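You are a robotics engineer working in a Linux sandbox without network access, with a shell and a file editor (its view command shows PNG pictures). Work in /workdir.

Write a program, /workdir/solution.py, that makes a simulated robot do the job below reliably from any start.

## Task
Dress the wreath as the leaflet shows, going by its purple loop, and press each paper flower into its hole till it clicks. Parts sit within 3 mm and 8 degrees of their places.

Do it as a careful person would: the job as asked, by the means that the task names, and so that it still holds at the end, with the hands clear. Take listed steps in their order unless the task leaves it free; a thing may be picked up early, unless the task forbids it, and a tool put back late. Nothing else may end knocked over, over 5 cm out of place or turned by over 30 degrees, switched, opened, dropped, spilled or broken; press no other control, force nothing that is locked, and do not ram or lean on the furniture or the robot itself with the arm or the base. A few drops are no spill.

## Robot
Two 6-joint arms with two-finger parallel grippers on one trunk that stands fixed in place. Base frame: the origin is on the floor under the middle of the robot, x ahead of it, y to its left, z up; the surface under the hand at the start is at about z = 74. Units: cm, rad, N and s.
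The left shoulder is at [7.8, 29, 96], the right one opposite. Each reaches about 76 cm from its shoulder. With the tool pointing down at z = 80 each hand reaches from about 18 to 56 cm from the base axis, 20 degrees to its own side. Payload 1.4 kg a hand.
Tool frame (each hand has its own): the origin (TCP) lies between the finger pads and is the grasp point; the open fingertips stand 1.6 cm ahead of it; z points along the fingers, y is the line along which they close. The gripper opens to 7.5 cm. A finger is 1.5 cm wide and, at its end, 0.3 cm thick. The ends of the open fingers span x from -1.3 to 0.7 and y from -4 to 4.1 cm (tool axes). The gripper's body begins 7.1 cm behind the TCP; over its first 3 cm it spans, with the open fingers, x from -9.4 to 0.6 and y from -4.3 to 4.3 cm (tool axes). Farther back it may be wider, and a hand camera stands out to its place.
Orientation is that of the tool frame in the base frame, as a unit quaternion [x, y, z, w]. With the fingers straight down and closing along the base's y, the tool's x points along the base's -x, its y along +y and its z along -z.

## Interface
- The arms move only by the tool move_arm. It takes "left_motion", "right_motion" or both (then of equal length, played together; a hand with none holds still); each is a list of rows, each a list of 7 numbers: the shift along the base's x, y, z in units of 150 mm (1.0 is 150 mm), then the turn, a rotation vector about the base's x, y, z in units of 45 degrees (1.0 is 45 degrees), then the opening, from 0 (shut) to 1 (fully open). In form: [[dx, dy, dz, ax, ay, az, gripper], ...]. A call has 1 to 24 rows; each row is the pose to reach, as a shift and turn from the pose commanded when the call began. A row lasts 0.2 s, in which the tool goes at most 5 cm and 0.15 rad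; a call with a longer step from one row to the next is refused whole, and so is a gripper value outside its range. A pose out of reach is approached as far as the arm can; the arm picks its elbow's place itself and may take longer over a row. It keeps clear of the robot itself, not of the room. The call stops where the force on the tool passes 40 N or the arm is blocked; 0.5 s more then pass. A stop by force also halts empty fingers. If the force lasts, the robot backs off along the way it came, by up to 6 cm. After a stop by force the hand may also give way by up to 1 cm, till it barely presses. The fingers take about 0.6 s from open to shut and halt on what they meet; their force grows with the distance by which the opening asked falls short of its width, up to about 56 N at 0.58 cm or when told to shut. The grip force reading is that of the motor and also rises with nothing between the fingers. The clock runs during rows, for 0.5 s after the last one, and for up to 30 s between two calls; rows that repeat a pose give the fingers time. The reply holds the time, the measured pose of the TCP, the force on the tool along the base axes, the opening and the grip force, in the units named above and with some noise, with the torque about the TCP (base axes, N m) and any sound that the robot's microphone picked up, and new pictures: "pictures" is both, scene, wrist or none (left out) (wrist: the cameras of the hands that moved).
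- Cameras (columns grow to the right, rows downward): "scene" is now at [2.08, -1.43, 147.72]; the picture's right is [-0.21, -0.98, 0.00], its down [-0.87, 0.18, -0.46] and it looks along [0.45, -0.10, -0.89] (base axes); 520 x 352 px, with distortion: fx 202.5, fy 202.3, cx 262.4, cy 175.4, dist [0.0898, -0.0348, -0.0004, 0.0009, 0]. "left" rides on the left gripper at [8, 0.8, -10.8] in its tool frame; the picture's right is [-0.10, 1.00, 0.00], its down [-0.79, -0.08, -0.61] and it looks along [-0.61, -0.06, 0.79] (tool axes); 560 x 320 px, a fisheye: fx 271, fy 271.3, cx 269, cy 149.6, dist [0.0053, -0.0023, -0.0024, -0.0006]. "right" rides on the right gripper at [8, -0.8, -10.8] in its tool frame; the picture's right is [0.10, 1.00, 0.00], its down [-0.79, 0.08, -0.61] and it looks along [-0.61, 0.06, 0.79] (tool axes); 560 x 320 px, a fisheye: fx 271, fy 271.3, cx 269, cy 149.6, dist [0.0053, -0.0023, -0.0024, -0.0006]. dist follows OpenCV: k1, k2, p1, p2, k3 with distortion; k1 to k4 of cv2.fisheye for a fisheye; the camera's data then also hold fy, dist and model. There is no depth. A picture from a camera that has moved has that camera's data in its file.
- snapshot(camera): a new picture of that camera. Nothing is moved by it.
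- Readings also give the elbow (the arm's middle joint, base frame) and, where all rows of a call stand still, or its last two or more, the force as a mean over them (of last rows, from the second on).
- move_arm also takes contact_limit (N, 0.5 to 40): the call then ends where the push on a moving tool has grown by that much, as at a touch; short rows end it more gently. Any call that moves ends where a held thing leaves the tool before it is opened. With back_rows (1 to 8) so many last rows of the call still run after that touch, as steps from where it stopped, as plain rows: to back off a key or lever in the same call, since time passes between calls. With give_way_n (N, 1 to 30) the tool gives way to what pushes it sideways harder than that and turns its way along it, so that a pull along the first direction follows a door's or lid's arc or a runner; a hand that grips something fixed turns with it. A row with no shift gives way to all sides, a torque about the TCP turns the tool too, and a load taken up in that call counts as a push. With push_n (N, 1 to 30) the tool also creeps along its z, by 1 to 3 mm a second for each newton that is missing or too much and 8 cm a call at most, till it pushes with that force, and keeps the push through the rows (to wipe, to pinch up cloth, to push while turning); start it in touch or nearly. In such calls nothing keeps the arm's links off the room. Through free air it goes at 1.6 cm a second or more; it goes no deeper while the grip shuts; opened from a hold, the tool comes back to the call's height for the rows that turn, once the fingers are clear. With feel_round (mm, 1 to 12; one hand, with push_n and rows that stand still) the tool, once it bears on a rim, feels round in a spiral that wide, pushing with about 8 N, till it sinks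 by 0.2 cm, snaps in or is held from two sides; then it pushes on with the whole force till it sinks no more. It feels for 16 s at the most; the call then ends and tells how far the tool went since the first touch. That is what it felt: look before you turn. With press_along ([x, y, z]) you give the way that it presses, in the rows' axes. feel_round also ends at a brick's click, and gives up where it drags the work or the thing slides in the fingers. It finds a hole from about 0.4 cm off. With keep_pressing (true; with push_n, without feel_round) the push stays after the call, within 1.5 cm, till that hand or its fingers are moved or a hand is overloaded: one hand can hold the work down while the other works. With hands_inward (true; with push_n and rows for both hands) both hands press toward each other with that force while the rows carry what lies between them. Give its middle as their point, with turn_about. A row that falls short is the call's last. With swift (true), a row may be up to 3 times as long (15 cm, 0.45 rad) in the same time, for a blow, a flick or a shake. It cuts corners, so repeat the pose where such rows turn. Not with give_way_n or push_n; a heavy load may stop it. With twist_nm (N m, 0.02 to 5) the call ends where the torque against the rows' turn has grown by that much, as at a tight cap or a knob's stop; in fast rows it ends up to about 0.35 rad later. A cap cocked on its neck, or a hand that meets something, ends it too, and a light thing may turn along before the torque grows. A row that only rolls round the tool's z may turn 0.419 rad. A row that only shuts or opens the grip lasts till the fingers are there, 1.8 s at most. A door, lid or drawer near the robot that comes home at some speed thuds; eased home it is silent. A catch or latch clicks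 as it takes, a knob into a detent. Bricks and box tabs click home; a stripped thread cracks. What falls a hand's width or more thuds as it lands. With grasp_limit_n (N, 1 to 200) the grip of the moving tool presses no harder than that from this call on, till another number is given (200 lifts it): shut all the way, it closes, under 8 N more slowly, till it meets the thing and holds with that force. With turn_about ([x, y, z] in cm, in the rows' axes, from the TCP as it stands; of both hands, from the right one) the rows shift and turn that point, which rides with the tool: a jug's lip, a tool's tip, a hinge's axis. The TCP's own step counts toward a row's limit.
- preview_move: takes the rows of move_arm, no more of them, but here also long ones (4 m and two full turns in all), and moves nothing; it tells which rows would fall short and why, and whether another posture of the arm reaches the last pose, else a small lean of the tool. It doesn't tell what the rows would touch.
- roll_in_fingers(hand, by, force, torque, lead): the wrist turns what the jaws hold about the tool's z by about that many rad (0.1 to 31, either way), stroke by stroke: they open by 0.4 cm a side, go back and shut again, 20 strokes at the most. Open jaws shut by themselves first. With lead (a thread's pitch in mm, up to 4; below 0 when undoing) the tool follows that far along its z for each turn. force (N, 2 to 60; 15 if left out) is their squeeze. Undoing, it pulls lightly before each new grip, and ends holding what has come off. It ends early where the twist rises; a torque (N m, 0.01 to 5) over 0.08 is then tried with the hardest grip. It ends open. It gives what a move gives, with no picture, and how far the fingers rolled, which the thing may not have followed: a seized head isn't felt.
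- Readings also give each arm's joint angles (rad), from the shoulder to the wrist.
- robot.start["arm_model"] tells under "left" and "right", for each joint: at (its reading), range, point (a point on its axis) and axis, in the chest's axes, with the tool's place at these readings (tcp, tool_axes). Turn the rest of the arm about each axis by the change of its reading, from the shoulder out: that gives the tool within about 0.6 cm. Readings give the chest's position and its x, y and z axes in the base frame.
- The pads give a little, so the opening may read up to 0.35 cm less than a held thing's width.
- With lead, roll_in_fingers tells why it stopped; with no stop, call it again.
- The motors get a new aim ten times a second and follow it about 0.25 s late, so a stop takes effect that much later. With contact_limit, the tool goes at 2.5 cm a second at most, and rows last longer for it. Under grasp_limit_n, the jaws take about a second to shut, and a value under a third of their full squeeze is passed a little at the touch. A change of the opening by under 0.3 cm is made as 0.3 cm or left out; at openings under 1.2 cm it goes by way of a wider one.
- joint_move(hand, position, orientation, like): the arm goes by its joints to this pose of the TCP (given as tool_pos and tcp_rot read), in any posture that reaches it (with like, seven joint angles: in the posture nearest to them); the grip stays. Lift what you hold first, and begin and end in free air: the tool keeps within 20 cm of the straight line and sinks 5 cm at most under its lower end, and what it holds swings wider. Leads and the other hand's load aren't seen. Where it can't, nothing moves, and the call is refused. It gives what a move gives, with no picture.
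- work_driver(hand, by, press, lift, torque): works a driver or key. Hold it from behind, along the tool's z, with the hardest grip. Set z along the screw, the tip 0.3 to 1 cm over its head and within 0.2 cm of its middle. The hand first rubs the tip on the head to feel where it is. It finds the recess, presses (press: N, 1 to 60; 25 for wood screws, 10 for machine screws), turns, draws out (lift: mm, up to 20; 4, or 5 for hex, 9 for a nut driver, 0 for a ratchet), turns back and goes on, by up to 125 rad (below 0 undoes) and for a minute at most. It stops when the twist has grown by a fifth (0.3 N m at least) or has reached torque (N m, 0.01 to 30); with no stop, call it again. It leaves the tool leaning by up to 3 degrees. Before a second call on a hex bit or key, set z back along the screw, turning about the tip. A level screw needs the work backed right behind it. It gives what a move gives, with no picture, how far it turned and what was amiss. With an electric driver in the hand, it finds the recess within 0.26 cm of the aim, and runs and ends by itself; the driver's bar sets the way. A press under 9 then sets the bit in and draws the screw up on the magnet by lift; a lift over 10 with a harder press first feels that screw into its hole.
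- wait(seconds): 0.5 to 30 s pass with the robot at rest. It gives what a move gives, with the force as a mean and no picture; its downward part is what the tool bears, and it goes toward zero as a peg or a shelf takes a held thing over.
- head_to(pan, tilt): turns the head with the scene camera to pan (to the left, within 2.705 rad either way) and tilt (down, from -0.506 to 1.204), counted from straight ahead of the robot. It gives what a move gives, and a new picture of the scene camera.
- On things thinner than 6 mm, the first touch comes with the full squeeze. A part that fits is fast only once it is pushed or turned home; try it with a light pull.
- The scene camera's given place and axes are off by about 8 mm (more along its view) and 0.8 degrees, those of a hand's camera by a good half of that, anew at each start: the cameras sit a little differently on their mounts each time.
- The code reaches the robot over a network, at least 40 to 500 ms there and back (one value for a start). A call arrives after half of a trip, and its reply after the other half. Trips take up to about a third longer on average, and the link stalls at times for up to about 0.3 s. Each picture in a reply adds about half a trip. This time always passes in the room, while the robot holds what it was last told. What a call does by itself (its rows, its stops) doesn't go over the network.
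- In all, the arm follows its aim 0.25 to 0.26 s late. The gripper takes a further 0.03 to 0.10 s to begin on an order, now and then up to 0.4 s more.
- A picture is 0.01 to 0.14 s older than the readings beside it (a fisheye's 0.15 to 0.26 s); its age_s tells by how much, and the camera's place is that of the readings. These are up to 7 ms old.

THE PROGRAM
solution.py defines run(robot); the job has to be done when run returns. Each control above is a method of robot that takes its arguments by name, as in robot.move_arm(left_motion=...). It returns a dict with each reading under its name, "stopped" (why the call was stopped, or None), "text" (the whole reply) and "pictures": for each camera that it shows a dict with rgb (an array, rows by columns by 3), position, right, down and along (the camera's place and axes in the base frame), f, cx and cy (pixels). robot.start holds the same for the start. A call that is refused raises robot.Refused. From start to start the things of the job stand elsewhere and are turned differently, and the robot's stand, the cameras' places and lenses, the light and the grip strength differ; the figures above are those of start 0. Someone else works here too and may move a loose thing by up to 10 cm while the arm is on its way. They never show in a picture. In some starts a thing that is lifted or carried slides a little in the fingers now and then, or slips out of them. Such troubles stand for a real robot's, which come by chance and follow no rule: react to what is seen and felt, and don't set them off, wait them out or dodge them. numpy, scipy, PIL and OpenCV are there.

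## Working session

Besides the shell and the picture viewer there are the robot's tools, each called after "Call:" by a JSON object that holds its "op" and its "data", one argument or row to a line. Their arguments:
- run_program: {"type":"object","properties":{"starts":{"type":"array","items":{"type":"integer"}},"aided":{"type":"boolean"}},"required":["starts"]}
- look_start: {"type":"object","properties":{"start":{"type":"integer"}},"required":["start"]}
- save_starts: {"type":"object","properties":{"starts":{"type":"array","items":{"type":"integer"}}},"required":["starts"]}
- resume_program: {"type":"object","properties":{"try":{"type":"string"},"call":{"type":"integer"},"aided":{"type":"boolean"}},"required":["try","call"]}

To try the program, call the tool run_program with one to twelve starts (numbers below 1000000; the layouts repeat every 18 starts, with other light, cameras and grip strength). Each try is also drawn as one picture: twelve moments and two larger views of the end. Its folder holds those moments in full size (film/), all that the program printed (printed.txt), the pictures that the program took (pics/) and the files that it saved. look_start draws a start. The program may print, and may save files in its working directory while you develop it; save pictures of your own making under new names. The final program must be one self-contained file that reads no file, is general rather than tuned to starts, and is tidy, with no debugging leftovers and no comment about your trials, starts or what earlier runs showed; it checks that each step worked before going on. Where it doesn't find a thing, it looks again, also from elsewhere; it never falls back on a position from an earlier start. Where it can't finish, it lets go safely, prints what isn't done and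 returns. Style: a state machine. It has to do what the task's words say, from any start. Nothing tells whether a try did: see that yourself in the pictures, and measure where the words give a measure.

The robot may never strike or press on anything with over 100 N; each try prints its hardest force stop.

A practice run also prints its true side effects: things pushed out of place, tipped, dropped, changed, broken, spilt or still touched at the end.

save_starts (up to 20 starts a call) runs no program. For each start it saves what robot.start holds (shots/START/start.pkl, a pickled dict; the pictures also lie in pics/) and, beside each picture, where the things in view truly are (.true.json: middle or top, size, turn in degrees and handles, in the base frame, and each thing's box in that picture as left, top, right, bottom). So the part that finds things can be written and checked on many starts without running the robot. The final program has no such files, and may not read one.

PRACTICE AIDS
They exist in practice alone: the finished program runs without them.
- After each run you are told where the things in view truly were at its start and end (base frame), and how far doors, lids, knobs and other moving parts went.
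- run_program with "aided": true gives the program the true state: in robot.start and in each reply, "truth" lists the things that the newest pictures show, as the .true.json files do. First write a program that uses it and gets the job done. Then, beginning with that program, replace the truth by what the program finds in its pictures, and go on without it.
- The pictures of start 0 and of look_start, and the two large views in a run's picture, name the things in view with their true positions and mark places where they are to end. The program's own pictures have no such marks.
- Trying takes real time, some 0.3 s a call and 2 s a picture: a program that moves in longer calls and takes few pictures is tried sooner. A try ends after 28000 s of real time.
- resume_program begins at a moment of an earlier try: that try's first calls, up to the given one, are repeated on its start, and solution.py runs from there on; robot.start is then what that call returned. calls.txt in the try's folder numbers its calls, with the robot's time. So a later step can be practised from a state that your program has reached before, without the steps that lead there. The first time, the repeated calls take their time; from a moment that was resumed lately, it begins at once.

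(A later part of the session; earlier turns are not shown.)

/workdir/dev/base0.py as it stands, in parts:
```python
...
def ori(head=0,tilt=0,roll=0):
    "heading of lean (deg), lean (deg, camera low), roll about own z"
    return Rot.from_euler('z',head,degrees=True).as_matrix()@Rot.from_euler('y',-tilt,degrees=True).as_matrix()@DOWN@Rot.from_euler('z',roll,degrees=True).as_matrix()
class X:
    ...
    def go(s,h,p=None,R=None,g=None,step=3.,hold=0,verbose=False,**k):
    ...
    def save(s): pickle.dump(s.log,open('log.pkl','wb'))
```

View /workdir/runs/003_start0/film.png

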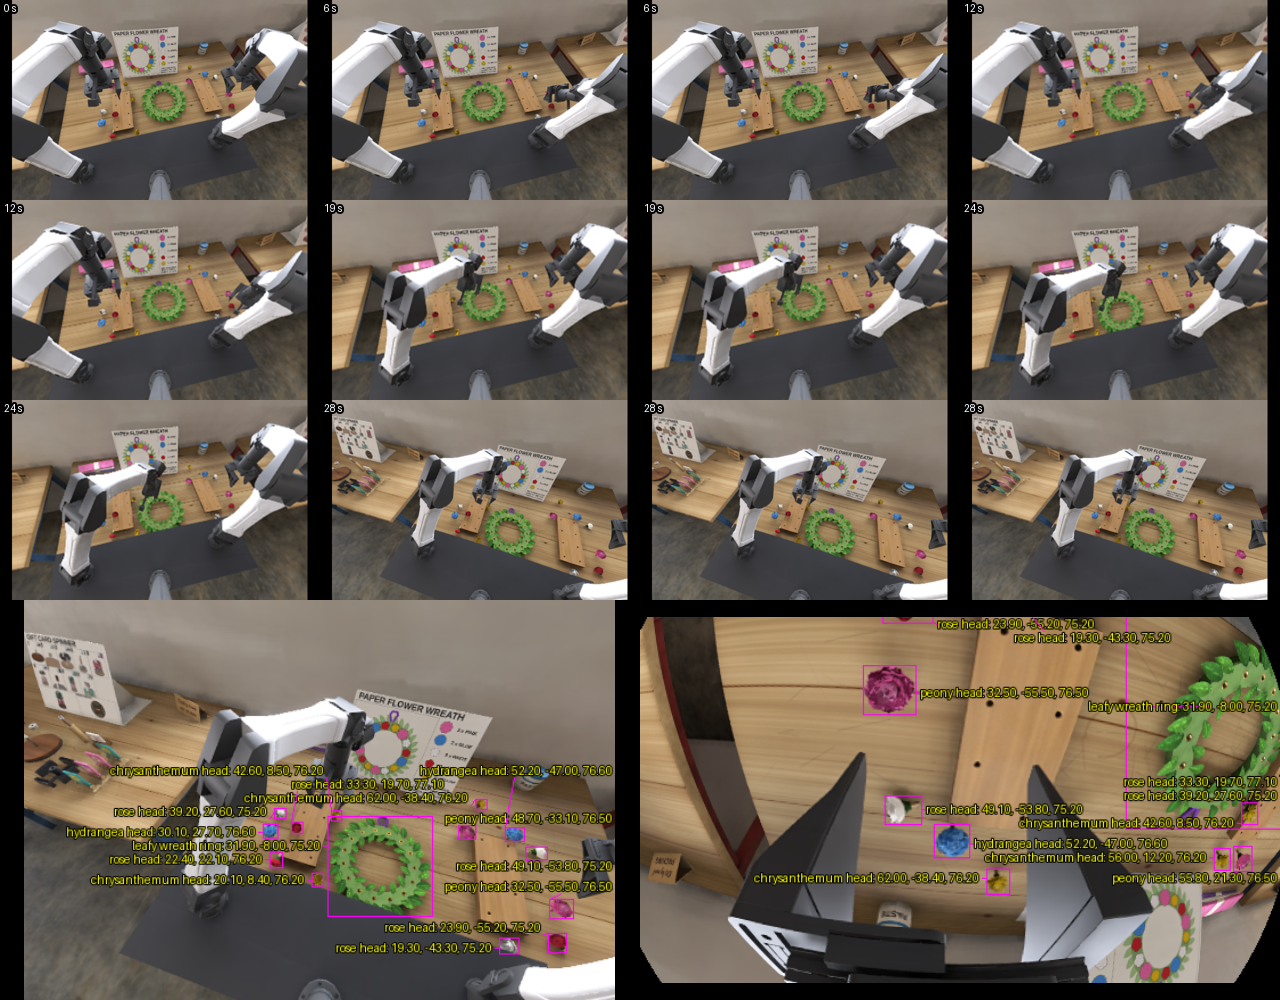

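```bash
cd /workdir; cat > v/mont.py <<'E'
import sys,cv2,numpy as np
def mont(ims,cols,out,sc=1.5,labels=None):
    ims=[cv2.resize(i,None,fx=sc,fy=sc,interpolation=cv2.INTER_CUBIC) for i in ims]
    h=max(i.shape[0] for i in ims); w=max(i.shape[1] for i in ims)
    rows=(len(ims)+cols-1)//cols
    o=np.zeros((rows*h,cols*w,3),np.uint8)
    for k,i in enumerate(ims):
        if labels: 
            i=i.copy(); cv2.putText(i,str(labels[k]),(4,14),0,.5,(0,0,0),3);cv2.putText(i,str(labels[k]),(4,14),0,.5,(0,255,255),1)
        o[k//cols*h:k//cols*h+i.shape[0],k%cols*w:k%cols*w+i.shape[1]]=i
    cv2.imwrite(out,o)
if __name__=='__main__':
    out,cols,sc=sys.argv[1],int(sys.argv[2]),float(sys.argv[3])
    fs=sys.argv[4:]
    mont([cv2.imread(f) for f in fs],cols,out,sc,[f.split('/')[-1] for f in fs])
E
cd runs/003_start0/pics; python3 /workdir/v/mont.py /workdir/v/a.png 2 1.6 005_right.png 006_right.png 007_right.png 009_right.png 010_right.png 012_right.png;  python3 /workdir/v/mont.py /workdir/v/b.png 2 1.6 014_left.png 016_left.png 017_left.png 018_left.png 007_scene.png 021_scene.png
```

```text
(no output)
```

View /workdir/v/a.png

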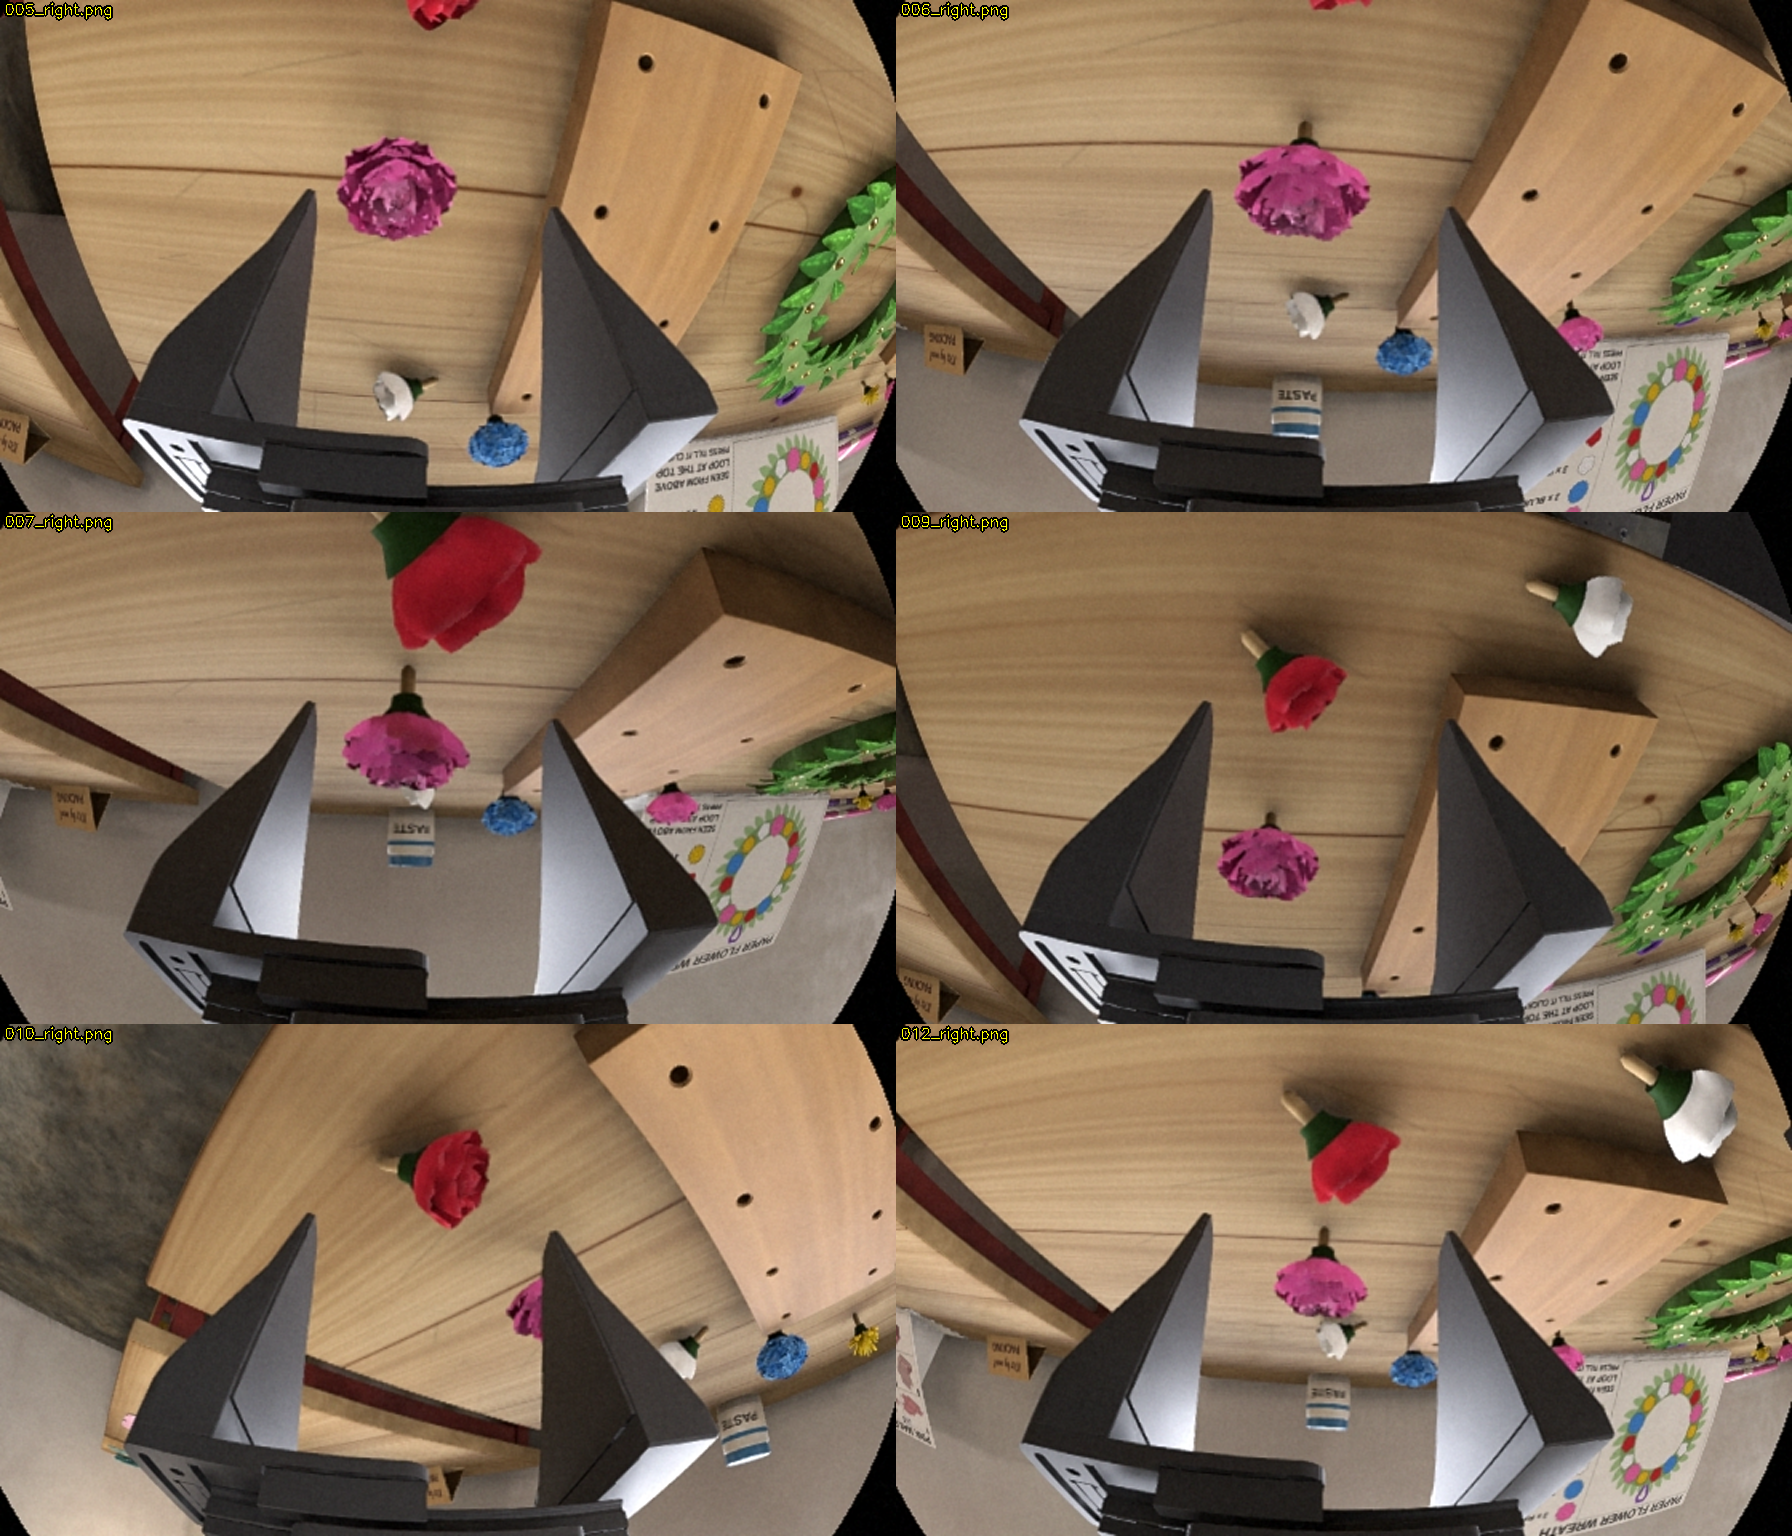

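View /workdir/v/b.png

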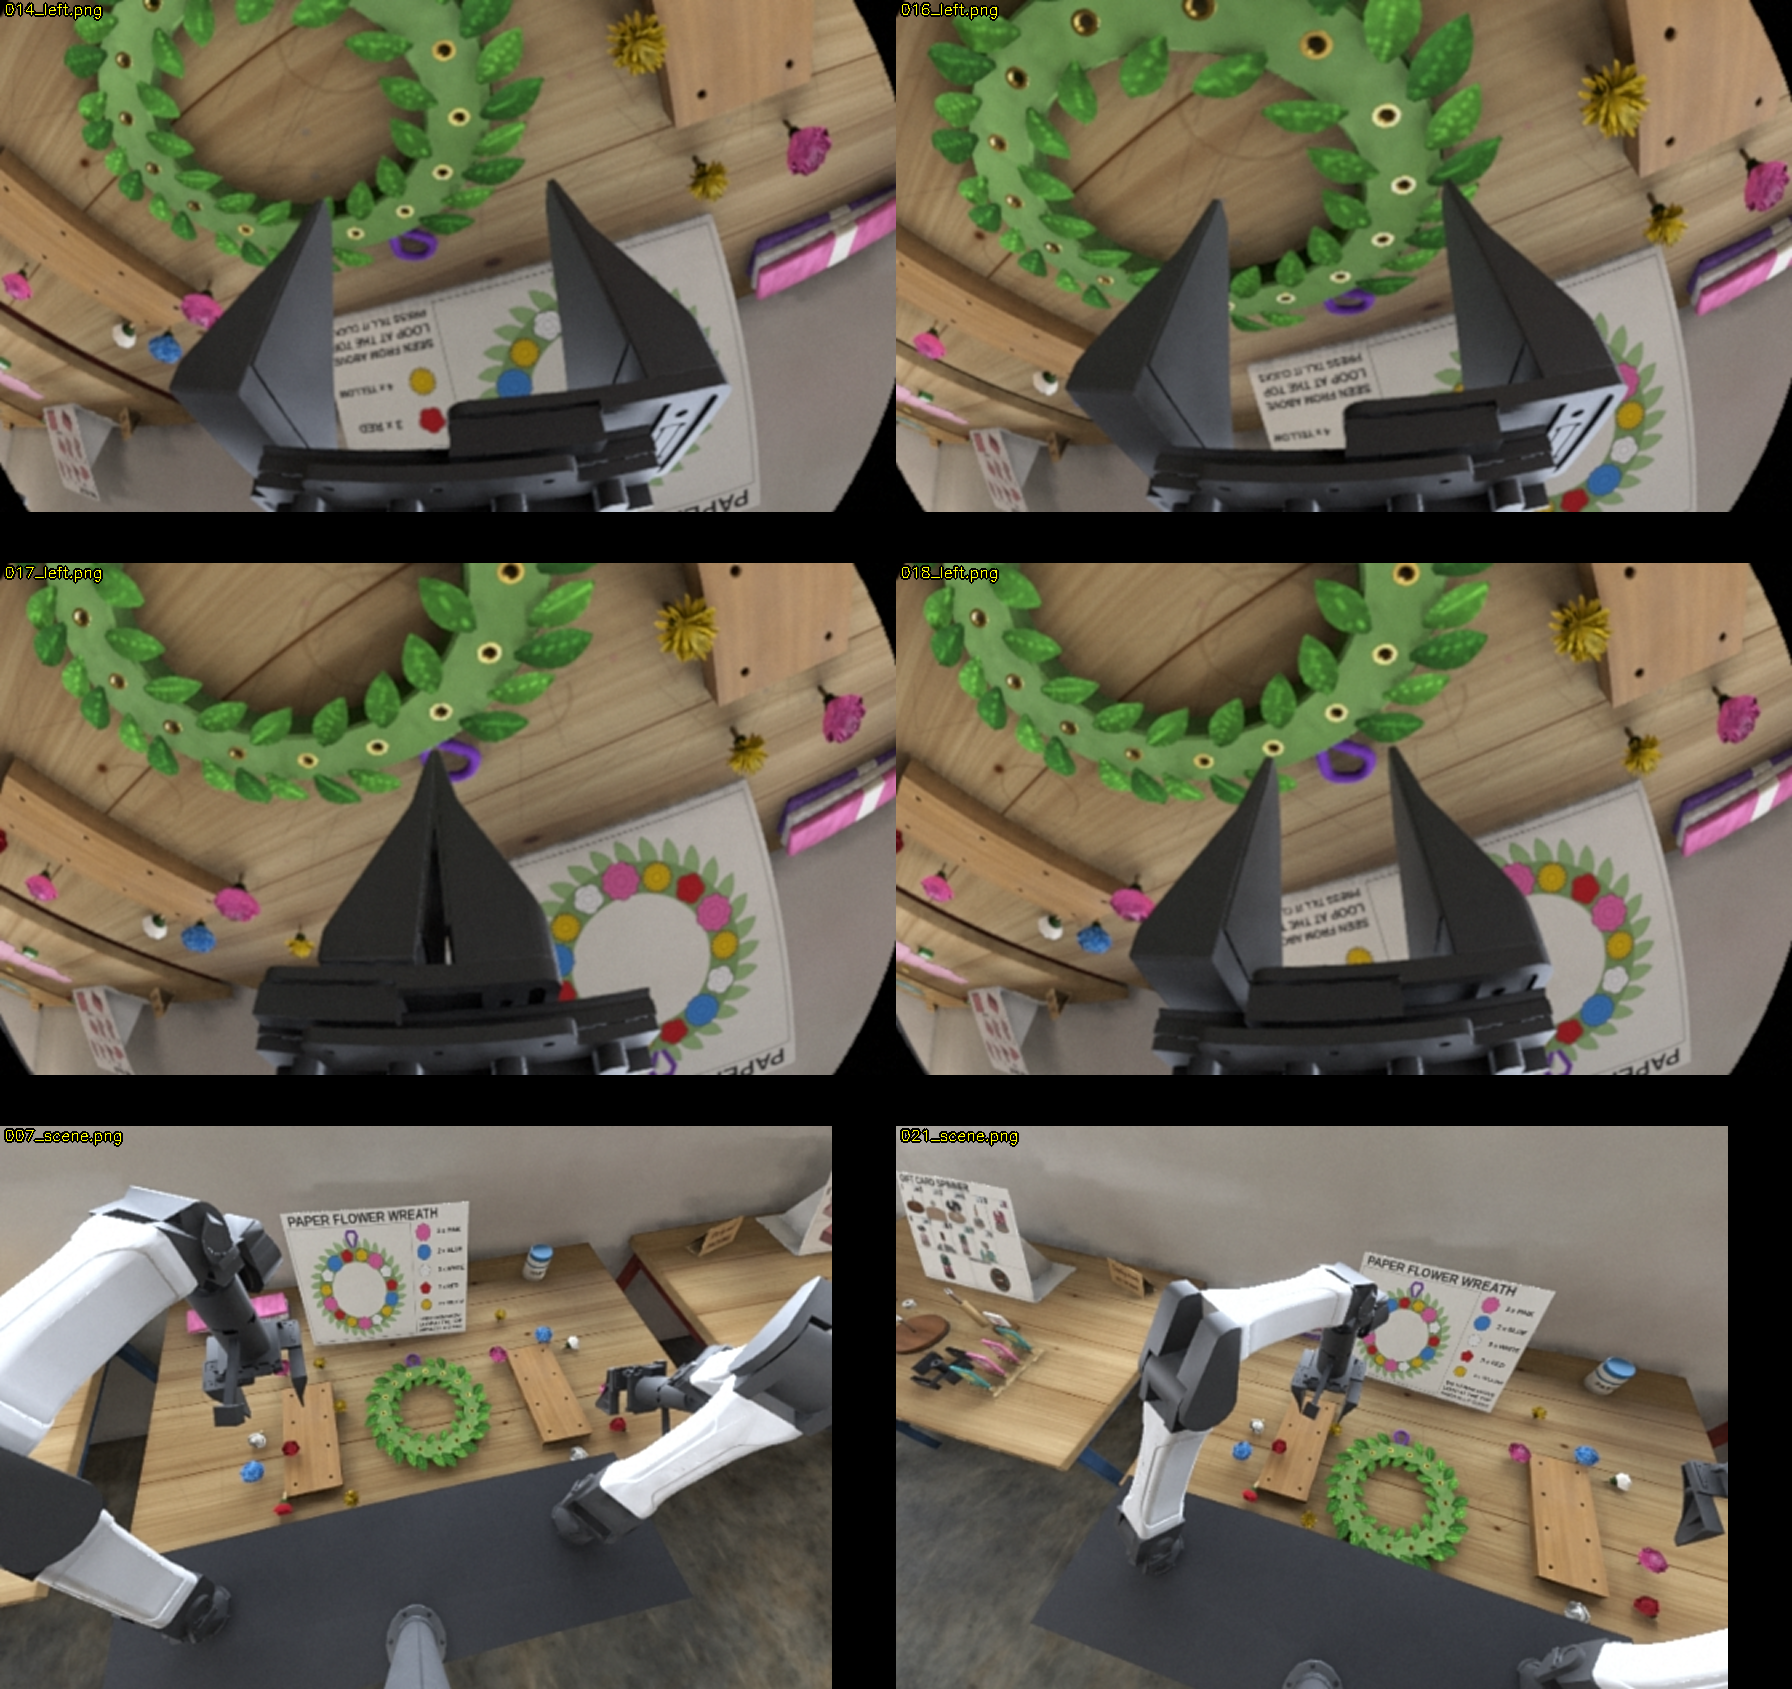

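```bash
cd /workdir; cat > dev/kin0.py <<'E'
class Kin:
    IDX=[0,1,3,4,5,6]
    def __init__(s,start,h):
        m=start['arm_model'][h]; c=np.array(start['chest position']); A=np.array(start['chest axes']).T
        s.at=np.array(m['at'])[s.IDX]; s.rng=np.array(m['range'])[s.IDX]
        s.pt=np.array(m['point'])[s.IDX]@A.T+c; ax=np.array(m['axis'])[s.IDX]@A.T
        s.ax=ax/np.linalg.norm(ax,axis=1)[:,None]
        s.p0=A@np.array(m['tcp'])+c; s.R0=Rot.from_matrix(A@np.array(m['tool_axes']).T).as_matrix()
    def fk(s,q,jac=False):
        R=np.eye(3); t=np.zeros(3); P=[];AX=[]
        for i in range(6):
            P.append(R@s.pt[i]+t); AX.append(R@s.ax[i])
            r=Rot.from_rotvec(s.ax[i]*(q[i]-s.at[i])).as_matrix()
            t=t+R@(s.pt[i]-r@s.pt[i]); R=R@r
        p=R@s.p0+t; Rt=R@s.R0
        if not jac: return p,Rt
        AX=np.array(AX);P=np.array(P)
        return p,Rt,np.vstack([np.cross(AX,p-P).T,AX.T])
    def ik(s,p,R,q):
        q=np.array(q,float)
        for i in range(60):
            pp,RR,J=s.fk(q,True)
            e=np.r_[p-pp,20*Rot.from_matrix(R@RR.T).as_rotvec()]; J[3:]*=20
            if np.abs(e).max()<1e-4: break
            d=np.linalg.solve(J.T@J+1e-2*np.eye(6),J.T@e)
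            q+=d*min(1,.3/np.abs(d).max())
        return q
def qof(r,h): return np.array(r[h+'_joint angles'])[Kin.IDX]
E
cat > v/an1.py <<'E'
exec(open('/workdir/dev/base0.py').read()); exec(open('/workdir/dev/kin0.py').read())
import sys
np.set_printoptions(suppress=True,linewidth=200,precision=3)
L=pickle.load(open(sys.argv[1]+'/log.pkl','rb'))
for h in ['left','right']:
    K=Kin(L[0][2],h)
    for i,(n,k,r,c) in enumerate(L):
        if i==0 or 'clock' not in r: continue
        q=qof(r,h); p,R=K.fk(q); qc=K.ik(*c[h],q)
        print(h,i,n,r['clock'],'*' if h+'_motion' in k or k.get('hand')==h else ' ','fkerr',(p-r[h+'_tool_pos']).round(2),'q',q,'q-qc',((q-qc)*1000).round(0), r[h+'_wrist_force'])
E
python3 v/an1.py runs/003_start0
```

```text
left 1 move_arm 1.2   fkerr [-0.    0.01 -0.02] q [0.503 0.229 1.41  1.501 1.557 0.494] q-qc [-1. -0.  1. -2. -0. -1.] [0.4, -0.5, 0.8]
left 4 joint_move 2.8   fkerr [-0.    0.01 -0.02] q [0.503 0.229 1.41  1.501 1.557 0.494] q-qc [-1. -0.  1. -2. -0. -1.] [0.4, -0.3, -0.3]
left 6 move_arm 4.7   fkerr [ 0.01  0.01 -0.02] q [0.503 0.229 1.41  1.501 1.557 0.494] q-qc [-1. -0.  1. -2. -0. -1.] [0.2, -0.5, -0.2]
left 7 move_arm 6.1   fkerr [ 0.01  0.01 -0.02] q [0.503 0.229 1.41  1.501 1.557 0.494] q-qc [-1. -0.  1. -2. -0. -1.] [1.2, -0.3, 1.1]
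left 8 move_arm 8.3   fkerr [ 0.01  0.   -0.02] q [0.503 0.229 1.41  1.501 1.557 0.494] q-qc [-1. -0.  1. -2. -0. -1.] [-0.5, 0.3, -0.5]
left 9 move_arm 9.6   fkerr [ 0.01  0.01 -0.02] q [0.503 0.229 1.41  1.501 1.557 0.494] q-qc [-1. -0.  1. -2. -0. -1.] [0.9, 0.1, -0.4]
left 10 move_arm 12.2   fkerr [ 0.01  0.   -0.02] q [0.503 0.229 1.41  1.501 1.557 0.494] q-qc [-1. -0.  1. -2. -0. -1.] [0.7, 0.6, 0.1]
left 11 move_arm 14.8   fkerr [ 0.01  0.   -0.02] q [0.503 0.229 1.41  1.501 1.557 0.494] q-qc [-1. -0.  1. -2. -0. -1.] [0.3, -0.6, -0.2]
left 12 move_arm 16.7   fkerr [ 0.01  0.   -0.02] q [0.503 0.229 1.41  1.501 1.557 0.494] q-qc [-1. -0.  1. -2. -0. -1.] [0.8, -0.3, -1.0]
left 13 move_arm 19.2 * fkerr [ 0.02  0.   -0.  ] q [0.817 0.695 1.271 0.869 1.653 0.302] q-qc [ -8. -18.  20.  26. -19.  18.] [-7.1, 8.2, -3.1]
left 14 move_arm 20.6 * fkerr [ 0.04  0.01 -0.01] q [0.866 0.707 1.506 0.602 1.67  0.311] q-qc [ -8. -13. -23.  39. -18. -20.] [0.8, 0.8, 2.2]
left 15 move_arm 22.5 * fkerr [ 0.02 -0.03  0.02] q [0.869 0.661 1.391 0.785 1.677 0.321] q-qc [ -5.  30.   4.  -9. -11. -10.] [-0.6, 1.9, -3.4]
left 16 move_arm 24.3 * fkerr [-0.01  0.02 -0.  ] q [0.869 0.661 1.389 0.791 1.677 0.321] q-qc [ -5.  30.   2.  -3. -11. -10.] [-1.1, 1.8, -4.3]
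left 17 move_arm 26.3 * fkerr [-0.02  0.02  0.01] q [0.529 0.532 1.337 1.292 1.592 0.503] q-qc [  2.  35.  16. -31.  21. -24.] [1.1, -0.2, -3.3]
left 18 head_to 27.8   fkerr [-0.02  0.02 -0.03] q [0.527 0.532 1.337 1.309 1.585 0.51 ] q-qc [ -0.  35.  16. -14.  14. -17.] [0.0, 0.1, -4.2]
right 1 move_arm 1.2 * fkerr [0.05 0.03 0.  ] q [-0.651  0.347  1.733  1.087  1.581 -0.639] q-qc [  9. -24.  30.  20.  10.  21.] [-4.6, 3.5, -1.7]
right 4 joint_move 2.8 * fkerr [0.05 0.01 0.04] q [-0.682  0.606  1.656  0.929  1.581 -0.674] q-qc [ 9. -6. 24. 31. 10. 16.] [-5.3, 6.0, -1.3]
right 6 move_arm 4.7 * fkerr [ 0.02  0.06 -0.02] q [-0.855  0.387  2.107  0.349  1.22  -0.777] q-qc [  5.  27. -14.  49.  38.  11.] [4.3, -4.6, -1.3]
right 7 move_arm 6.1 * fkerr [ 0.01  0.05 -0.03] q [-1.026  0.349  2.358  0.019  0.962 -0.855] q-qc [  4.  23. -15.  51.  42.  11.] [2.6, -4.4, -2.2]
right 8 move_arm 8.3 * fkerr [-0.    0.07  0.01] q [-0.738  0.482  1.695  0.915  1.541 -0.75 ] q-qc [ -5. -18.  14. -45. -30. -18.] [-5.1, 4.4, -0.8]
right 9 move_arm 9.6 * fkerr [0.07 0.01 0.03] q [-0.836  0.469  1.991  0.737  1.56  -0.824] q-qc [ 11.  28.  -9.  36. -11.  23.] [4.5, -3.9, -2.5]
right 10 move_arm 12.2 * fkerr [-0.02  0.08 -0.04] q [-0.941  0.25   2.288  0.295  1.588  0.059] q-qc [  8.  25. -18.  32. -16. -33.] [4.7, -4.1, -1.2]
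right 11 move_arm 14.8 * fkerr [ 0.04 -0.01  0.02] q [-1.073  0.216  2.337  0.3    1.145 -0.976] q-qc [ 10. -11.  15. -28.  32.  45.] [0.0, 7.0, 0.7]
right 12 move_arm 16.7 * fkerr [ 0.02  0.01 -0.  ] q [-0.618  0.274  1.628  1.183  1.541 -0.641] q-qc [ -4. -19.  20. -58. -30. -27.] [-5.3, 2.3, -1.7]
right 13 move_arm 19.2   fkerr [ 0.01  0.03 -0.04] q [-0.618  0.278  1.627  1.227  1.555 -0.623] q-qc [ -4. -15.  19. -14. -16.  -9.] [-5.7, 3.5, -2.4]
right 14 move_arm 20.6   fkerr [-0.03  0.01 -0.03] q [-0.618  0.278  1.627  1.227  1.557 -0.623] q-qc [ -4. -15.  19. -14. -14.  -9.] [-5.5, 2.5, -1.7]
right 15 move_arm 22.5   fkerr [0.04 0.03 0.  ] q [-0.616  0.278  1.625  1.227  1.557 -0.623] q-qc [ -2. -15.  17. -14. -14.  -9.] [-5.9, 3.2, -2.7]
right 16 move_arm 24.3   fkerr [ 0.02  0.04 -0.01] q [-0.616  0.278  1.625  1.227  1.557 -0.623] q-qc [ -2. -15.  17. -14. -14.  -9.] [-5.5, 3.7, -2.5]
right 17 move_arm 26.3   fkerr [ 0.02  0.03 -0.03] q [-0.616  0.278  1.625  1.227  1.557 -0.623] q-qc [ -2. -15.  17. -14. -14.  -9.] [-5.3, 2.7, -2.3]
right 18 head_to 27.8   fkerr [0.06 0.01 0.01] q [-0.616  0.278  1.623  1.227  1.557 -0.623] q-qc [ -2. -15.  15. -14. -14.  -9.] [-5.3, 2.6, -2.0]
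```

```bash
cd /workdir/runs/003_start0/pics; python3 -c "
import sys; sys.path.insert(0,'/workdir/v')
from mont import *
a=cv2.imread('007_right.png')[85:185,205:305]; b=cv2.imread('012_right.png')[25:125,230:330]; c=cv2.imread('012_right.png')[5:105,440:540]
d=cv2.imread('016_left.png')[0:100,230:330]; e=cv2.imread('016_left.png')[0:100,45:145]; f=cv2.imread('016_left.png')[110:210,200:300]
mont([a,b,c,d,e,f],3,'/workdir/v/a.png',5)
"
```

```text
(no output)
```

View /workdir/v/a.png

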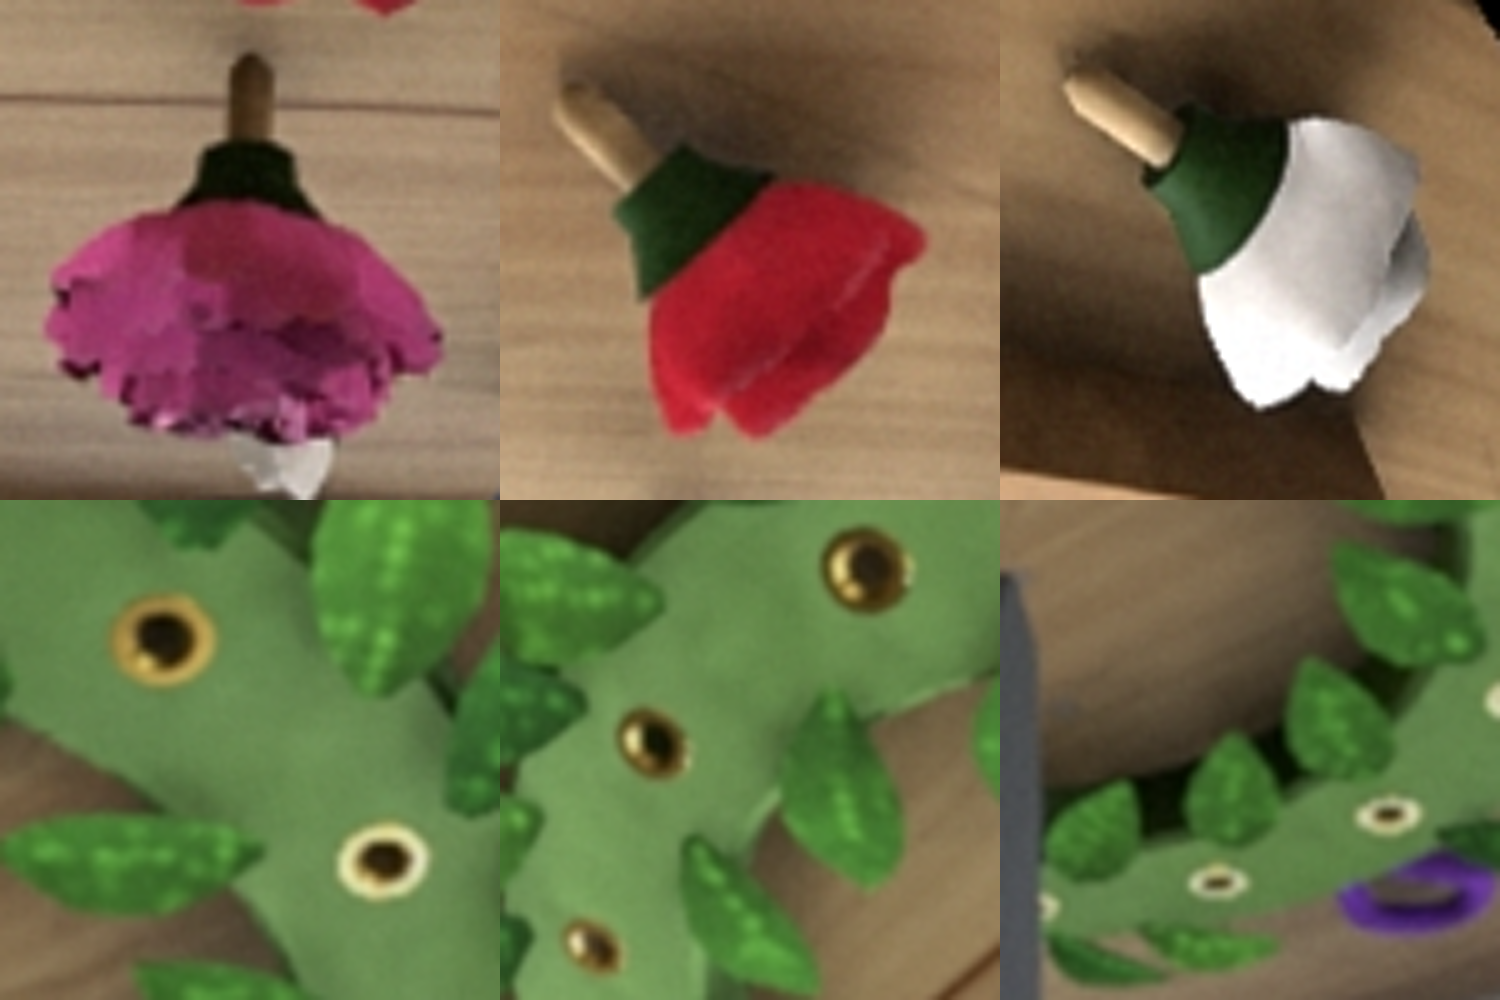

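```bash
cd /workdir; cat > dev/e2.py <<'E'
def run(robot):
    x=X(robot)
    try:
        W=np.array([43.5,7.1,76.4])
        for h,sg in(('left',1),('right',-1)):
            K=Kin(robot.start,h)
            base=np.degrees(np.arctan2(W[1]-30*sg,W[0]-6))
            for dx,dy,z,hd,t,roll in [(0,0,95,0,0,0),(4,0,88,0,0,0),(-2,6,86,0,15,0),(-2,-6,86,30,15,0),(-2,-6,86,-30,15,0),(0,0,88,0,0,60),(0,0,88,0,0,-60),(0,0,88,0,0,100),(0,0,88,0,0,-100),(6,0,86,0,30,0),(8,0,84,25,30,0),(8,0,84,-25,30,0),(0,0,84,60,20,0),(0,0,84,-60,20,0),(0,0,95,0,0,0)]:
                d=Rot.from_euler('z',base,degrees=True).apply([dx,dy,0])
                x.go(h,[W[0]+d[0],W[1]+d[1],z],ori(base+hd,t,roll),hold=8,pictures='wrist')
            x.go(h,[W[0],W[1],88],ori(base,15),hold=8,pictures='wrist')
            q0=K.ik(*x.cmd[h],qof(x.last,h))
            sgn=np.array([1,-1,1,1,1,1])
            for k,o in enumerate([.01,.02,.03,.035,.04,.045,.05,.04,.03,.02,.015,.01,.005,0,-.005,-.01,-.015,-.02,0.03,0.03,0.03]):
                x.go(h,*K.fk(q0+o*sgn),hold=2,**({'pictures':'wrist'} if k in(2,6,9,13,17,20) else {}))
            x.go(h,[25,35*sg,95],ori())
    finally: x.save()
E
cat dev/base0.py dev/kin0.py dev/e2.py > solution.py
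```

```text
(no output)
```

Call:
{"op": "run_program", "data": {
  "starts": [3,5],
  "aided": true
}}

```text
start 3: the program ran to its end; ended at 181 s after 84 calls; force stops 0; side effects: none; picture: runs/005_start3/film.png
truly, at the start (base frame, cm): leafy wreath ring middle [43.5, 7.1, 75.2], turned -90.0 degrees; peony head middle [25.5, 29.3, 76.5], turned 165.0 degrees; rose head middle [27.4, -33.5, 75.2], turned 96.0 degrees; chrysanthemum head middle [51.0, -32.5, 76.2], turned -128.0 degrees; hydrangea head middle [40.2, 52.8, 76.6], turned -50.0 degrees; rose head middle [24.0, -20.7, 76.3], turned -177.0 degrees; rose head middle [34.1, 26.1, 75.2], turned -78.0 degrees; peony head middle [37.6, -12.2, 75.5], turned -60.0 degrees; chrysanthemum head middle [61.1, 28.1, 76.2], turned 28.0 degrees; rose head middle [38.0, 45.3, 75.2], turned 9.0 degrees; hydrangea head middle [40.1, -28.5, 75.6], turned 180.0 degrees; rose head middle [36.6, -38.4, 75.2], turned 99.0 degrees; chrysanthemum head middle [45.1, 48.6, 76.2], turned 116.0 degrees; peony head middle [61.6, -18.0, 76.5], turned 68.0 degrees; rose head middle [25.6, 40.1, 75.2], turned -119.0 degrees; chrysanthemum head middle [51.7, 23.6, 76.2], turned -29.0 degrees
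truly, at the end (base frame, cm): leafy wreath ring middle [43.5, 7.1, 75.2], turned -90.0 degrees; peony head middle [25.5, 29.3, 76.5], turned 165.0 degrees; rose head middle [27.4, -33.5, 75.2], turned 96.0 degrees; chrysanthemum head middle [51.0, -32.5, 76.2], turned -128.0 degrees; rose head middle [24.0, -20.7, 76.3], turned -177.0 degrees; rose head middle [34.1, 26.1, 75.2], turned -78.0 degrees; peony head middle [37.6, -12.2, 75.5], turned -60.0 degrees; chrysanthemum head middle [61.1, 28.1, 76.2], turned 28.0 degrees; rose head middle [38.0, 45.3, 75.2], turned 9.0 degrees; hydrangea head middle [40.1, -28.5, 75.6], turned 180.0 degrees; rose head middle [36.6, -38.4, 75.2], turned 99.0 degrees; chrysanthemum head middle [45.1, 48.6, 76.2], turned 116.0 degrees; peony head middle [61.6, -18.0, 76.5], turned 68.0 degrees; rose head middle [25.6, 40.1, 75.2], turned -119.0 degrees; chrysanthemum head middle [51.7, 23.6, 76.2], turned -29.0 degrees; flower block middle [42.0, 36.0, 75.1], turned -90.0 degrees
t [  -3.3   18.2 -110.2] F [-5.0, -2.0, 0.9] open 7.51 0.1  ["right joints allow a turn about the tool's z of: [0.349, -3.84]"]
73 right t 162.5 cmd [42.7   7.16 88.34] err [ -7.97 -17.95  -3.79] rot [  -2.9   18.7 -110.2] F [-5.7, -1.7, 0.4] open 7.51 0.0  ["right joints allow a turn about the tool's z of: [0.349, -3.84]"]
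74 right t 163.8 cmd [42.97  7.14 88.22] err [ -8.02 -18.02  -3.84] rot [  -2.8   19.  -110. ] F [-5.6, -1.6, 1.5] open 7.51 0.1  ["right joints allow a turn about the tool's z of: [0.349, -3.84]"]
75 right t 165.2 cmd [43.23  7.12 88.11] err [ -7.95 -18.05  -3.84] rot [  -2.5   19.9 -110. ] F [-5.4, -2.1, 0.3] open 7.51 0.1  ["right joints allow a turn about the tool's z of: [0.349, -3.84]"]
76 right t 166.6 cmd [43.5  7.1 88. ] err [ -8.11 -18.09  -3.89] rot [  -2.8   20.2 -110.1] F [-7.6, -2.3, -0.2] open 7.51 0.0  ["right joints allow a turn about the tool's z of: [0.349, -3.84]"]
77 right t 168.0 cmd [43.77  7.08 87.89] err [ -8.16 -18.14  -3.84] rot [  -2.7   21.  -109.6] F [-6.9, -1.3, 1.1] open 7.51 0.1  ["right joints allow a turn about the tool's z of: [0.349, -3.84]"]
78 right t 169.3 cmd [44.03  7.05 87.78] err [ -8.1  -18.05  -3.77] rot [  -2.6   21.8 -109.7] F [-7.3, -2.0, 1.4] open 7.51 0.0  ["right joints allow a turn about the tool's z of: [0.349, -3.665]"]
79 right t 170.7 cmd [44.3   7.02 87.67] err [ -8.14 -18.01  -3.8 ] rot [  -2.7   22.3 -109.6] F [-7.0, -2.1, 0.1] open 7.51 0.2  ["right joints allow a turn about the tool's z of: [0.349, -3.665]"]
80 right t 172.0 cmd [44.57  7.   87.56] err [ -8.01 -17.98  -3.74] rot [  -2.4   23.1 -109.1] F [-5.1, -1.6, 0.8] open 7.51 0.0  ["right joints allow a turn about the tool's z of: [0.349, -3.665]"]
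81 right t 173.6 cmd [41.91  7.19 88.68] err [ -7.2  -17.52  -4.51] rot [  -2.3   18.5 -109.5] F [6.1, 1.8, -1.4] open 7.51 0.0  ["right joints allow a turn about the tool's z of: [0.349, -3.84]"]
82 right t 175.0 cmd [41.91  7.19 88.68] err [ -7.29 -17.64  -4.58] rot [  -2.6   18.2 -109.7] F [6.3, 3.5, -1.5] open 7.51 0.1  ["right joints allow a turn about the tool's z of: [0.349, -3.84]"]
83 right t 176.4 cmd [41.91  7.19 88.68] err [ -7.3  -17.64  -4.58] rot [  -2.6   18.2 -109.7] F [6.8, 3.1, -1.3] open 7.51 0.0  ["right joints allow a turn about the tool's z of: [0.349, -3.84]"]
84 right t 180.4 cmd [ 25. -35.  95.] err [ -6.75 -17.76  -4.22] rot [ -14.3   14.3 -110.6] F [-2.0, 4.0, -0.8] open 7.51 0.0  ["right joints allow a turn about the tool's z of: [1.047, -3.142]"]

start 5: the program ran to its end; ended at 173 s after 85 calls; force stops 0; side effects: none; picture: runs/005_start5/film.png
truly, at the start (base frame, cm): leafy wreath ring middle [43.5, -2.9, 75.2], turned -90.0 degrees; peony head middle [36.1, 17.8, 76.5], turned -20.0 degrees; rose head middle [62.2, -23.2, 75.2], turned 40.0 degrees; chrysanthemum head middle [45.8, -46.4, 76.2], turned 121.0 degrees; hydrangea head middle [48.5, 16.8, 75.6], turned 63.0 degrees; rose head middle [27.3, -27.6, 76.2], turned 161.0 degrees; rose head middle [68.9, 34.1, 75.2], turned 48.0 degrees; peony head middle [28.2, -42.5, 76.5], turned 93.0 degrees; chrysanthemum head middle [60.6, 23.1, 76.2], turned 171.0 degrees; rose head middle [57.5, 40.7, 75.2], turned 1.0 degrees; hydrangea head middle [62.5, -32.1, 76.6], turned 37.0 degrees; rose head middle [46.2, -22.2, 75.2], turned 167.0 degrees; chrysanthemum head middle [34.1, 39.9, 76.2], turned -41.0 degrees; peony head middle [58.2,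 -44.8, 76.5], turned 88.0 degrees; rose head middle [46.4, 39.5, 75.2], turned -168.0 degrees; chrysanthemum head middle [24.2, 23.0, 76.2], turned 6.0 degrees
truly, at the end (base frame, cm): leafy wreath ring middle [43.5, -2.9, 75.2], turned -90.0 degrees; peony head middle [36.1, 17.8, 76.5], turned -20.0 degrees; rose head middle [62.2, -23.2, 75.2], turned 40.0 degrees; chrysanthemum head middle [45.8, -46.4, 76.2], turned 121.0 degrees; hydrangea head middle [48.5, 16.8, 75.6], turned 63.0 degrees; rose head middle [27.3, -27.6, 76.2], turned 161.0 degrees; rose head middle [68.9, 34.1, 75.2], turned 48.0 degrees; peony head middle [28.2, -42.5, 76.5], turned 93.0 degrees; chrysanthemum head middle [60.6, 23.1, 76.2], turned 171.0 degrees; rose head middle [57.5, 40.7, 75.2], turned 1.0 degrees; hydrangea head middle [62.5, -32.1, 76.6], turned 37.0 degrees; rose head middle [46.2, -22.2, 75.2], turned 167.0 degrees; chrysanthemum head middle [34.1, 39.9, 76.2], turned -41.0 degrees; peony head middle [58.2, -44.8, 76.5], turned 88.0 degrees; rose head middle [46.4, 39.5, 75.2], turned -168.0 degrees; chrysanthemum head middle [24.2, 23.0, 76.2], turned 6.0 degrees
3  -3.98] rot [  -3.1   18.  -111. ] F [-4.6, -0.7, 0.3] open 7.5 0.0  ["right joints allow a turn about the tool's z of: [0.349, -3.84]"]
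74 right t 155.8 cmd [42.7   7.16 88.34] err [ -8.33 -18.03  -3.82] rot [  -2.9   18.5 -110.8] F [-4.9, -1.7, -0.1] open 7.5 0.0  ["right joints allow a turn about the tool's z of: [0.349, -3.84]"]
75 right t 157.1 cmd [42.97  7.14 88.22] err [ -8.46 -18.06  -3.81] rot [  -3.1   18.9 -110.7] F [-6.9, -1.1, 0.4] open 7.5 0.1  ["right joints allow a turn about the tool's z of: [0.349, -3.84]"]
76 right t 158.4 cmd [43.23  7.12 88.11] err [ -8.47 -18.07  -3.8 ] rot [  -2.9   19.6 -110.5] F [-7.6, -1.5, 0.7] open 7.5 0.0  ["right joints allow a turn about the tool's z of: [0.349, -3.84]"]
77 right t 159.6 cmd [43.5  7.1 88. ] err [ -8.4  -18.09  -3.78] rot [  -2.7   20.2 -110.3] F [-6.4, -0.9, 1.2] open 7.5 0.1  ["right joints allow a turn about the tool's z of: [0.349, -3.84]"]
78 right t 161.0 cmd [43.77  7.08 87.89] err [ -8.45 -18.19  -3.76] rot [  -2.7   21.  -110. ] F [-6.3, -1.4, 0.4] open 7.5 0.1  ["right joints allow a turn about the tool's z of: [0.349, -3.84]"]
79 right t 162.2 cmd [44.03  7.05 87.78] err [ -8.41 -18.14  -3.8 ] rot [  -2.4   21.8 -110.2] F [-5.5, -1.7, -0.1] open 7.5 0.0  ["right joints allow a turn about the tool's z of: [0.349, -3.84]"]
80 right t 163.5 cmd [44.3   7.02 87.67] err [ -8.41 -18.09  -3.8 ] rot [  -2.4   22.4 -110. ] F [-6.4, -1.3, -0.1] open 7.5 0.0  ["right joints allow a turn about the tool's z of: [0.349, -3.665]"]
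81 right t 164.8 cmd [44.57  7.   87.56] err [ -8.41 -18.07  -3.76] rot [  -2.4   22.9 -109.8] F [-6.8, -0.6, 1.1] open 7.5 0.0  ["right joints allow a turn about the tool's z of: [0.349, -3.665]"]
82 right t 166.1 cmd [41.91  7.19 88.68] err [ -7.37 -17.47  -4.46] rot [  -2.2   17.9 -109.7] F [6.4, 2.4, -2.3] open 7.5 0.1  ["right joints allow a turn about the tool's z of: [0.349, -3.84]"]
83 right t 167.4 cmd [41.91  7.19 88.68] err [ -7.37 -17.48  -4.46] rot [  -2.2   17.9 -109.7] F [6.1, 2.5, -1.5] open 7.5 0.0  ["right joints allow a turn about the tool's z of: [0.349, -3.84]"]
84 right t 168.8 cmd [41.91  7.19 88.68] err [ -7.38 -17.48  -4.46] rot [  -2.2   17.8 -109.7] F [5.9, 2.2, -1.0] open 7.5 0.1  ["right joints allow a turn about the tool's z of: [0.349, -3.84]"]
85 right t 172.7 cmd [ 25. -35.  95.] err [ -7.33 -17.89  -4.19] rot [ -14.6   14.2 -110.7] F [-3.1, 4.2, -0.8] open 7.5 0.1  ["right joints allow a turn about the tool's z of: [1.047, -3.142]"]
```

```bash
ls /workdir/runs
```

```text
002_start1
003_start0
005_start3
005_start5
```

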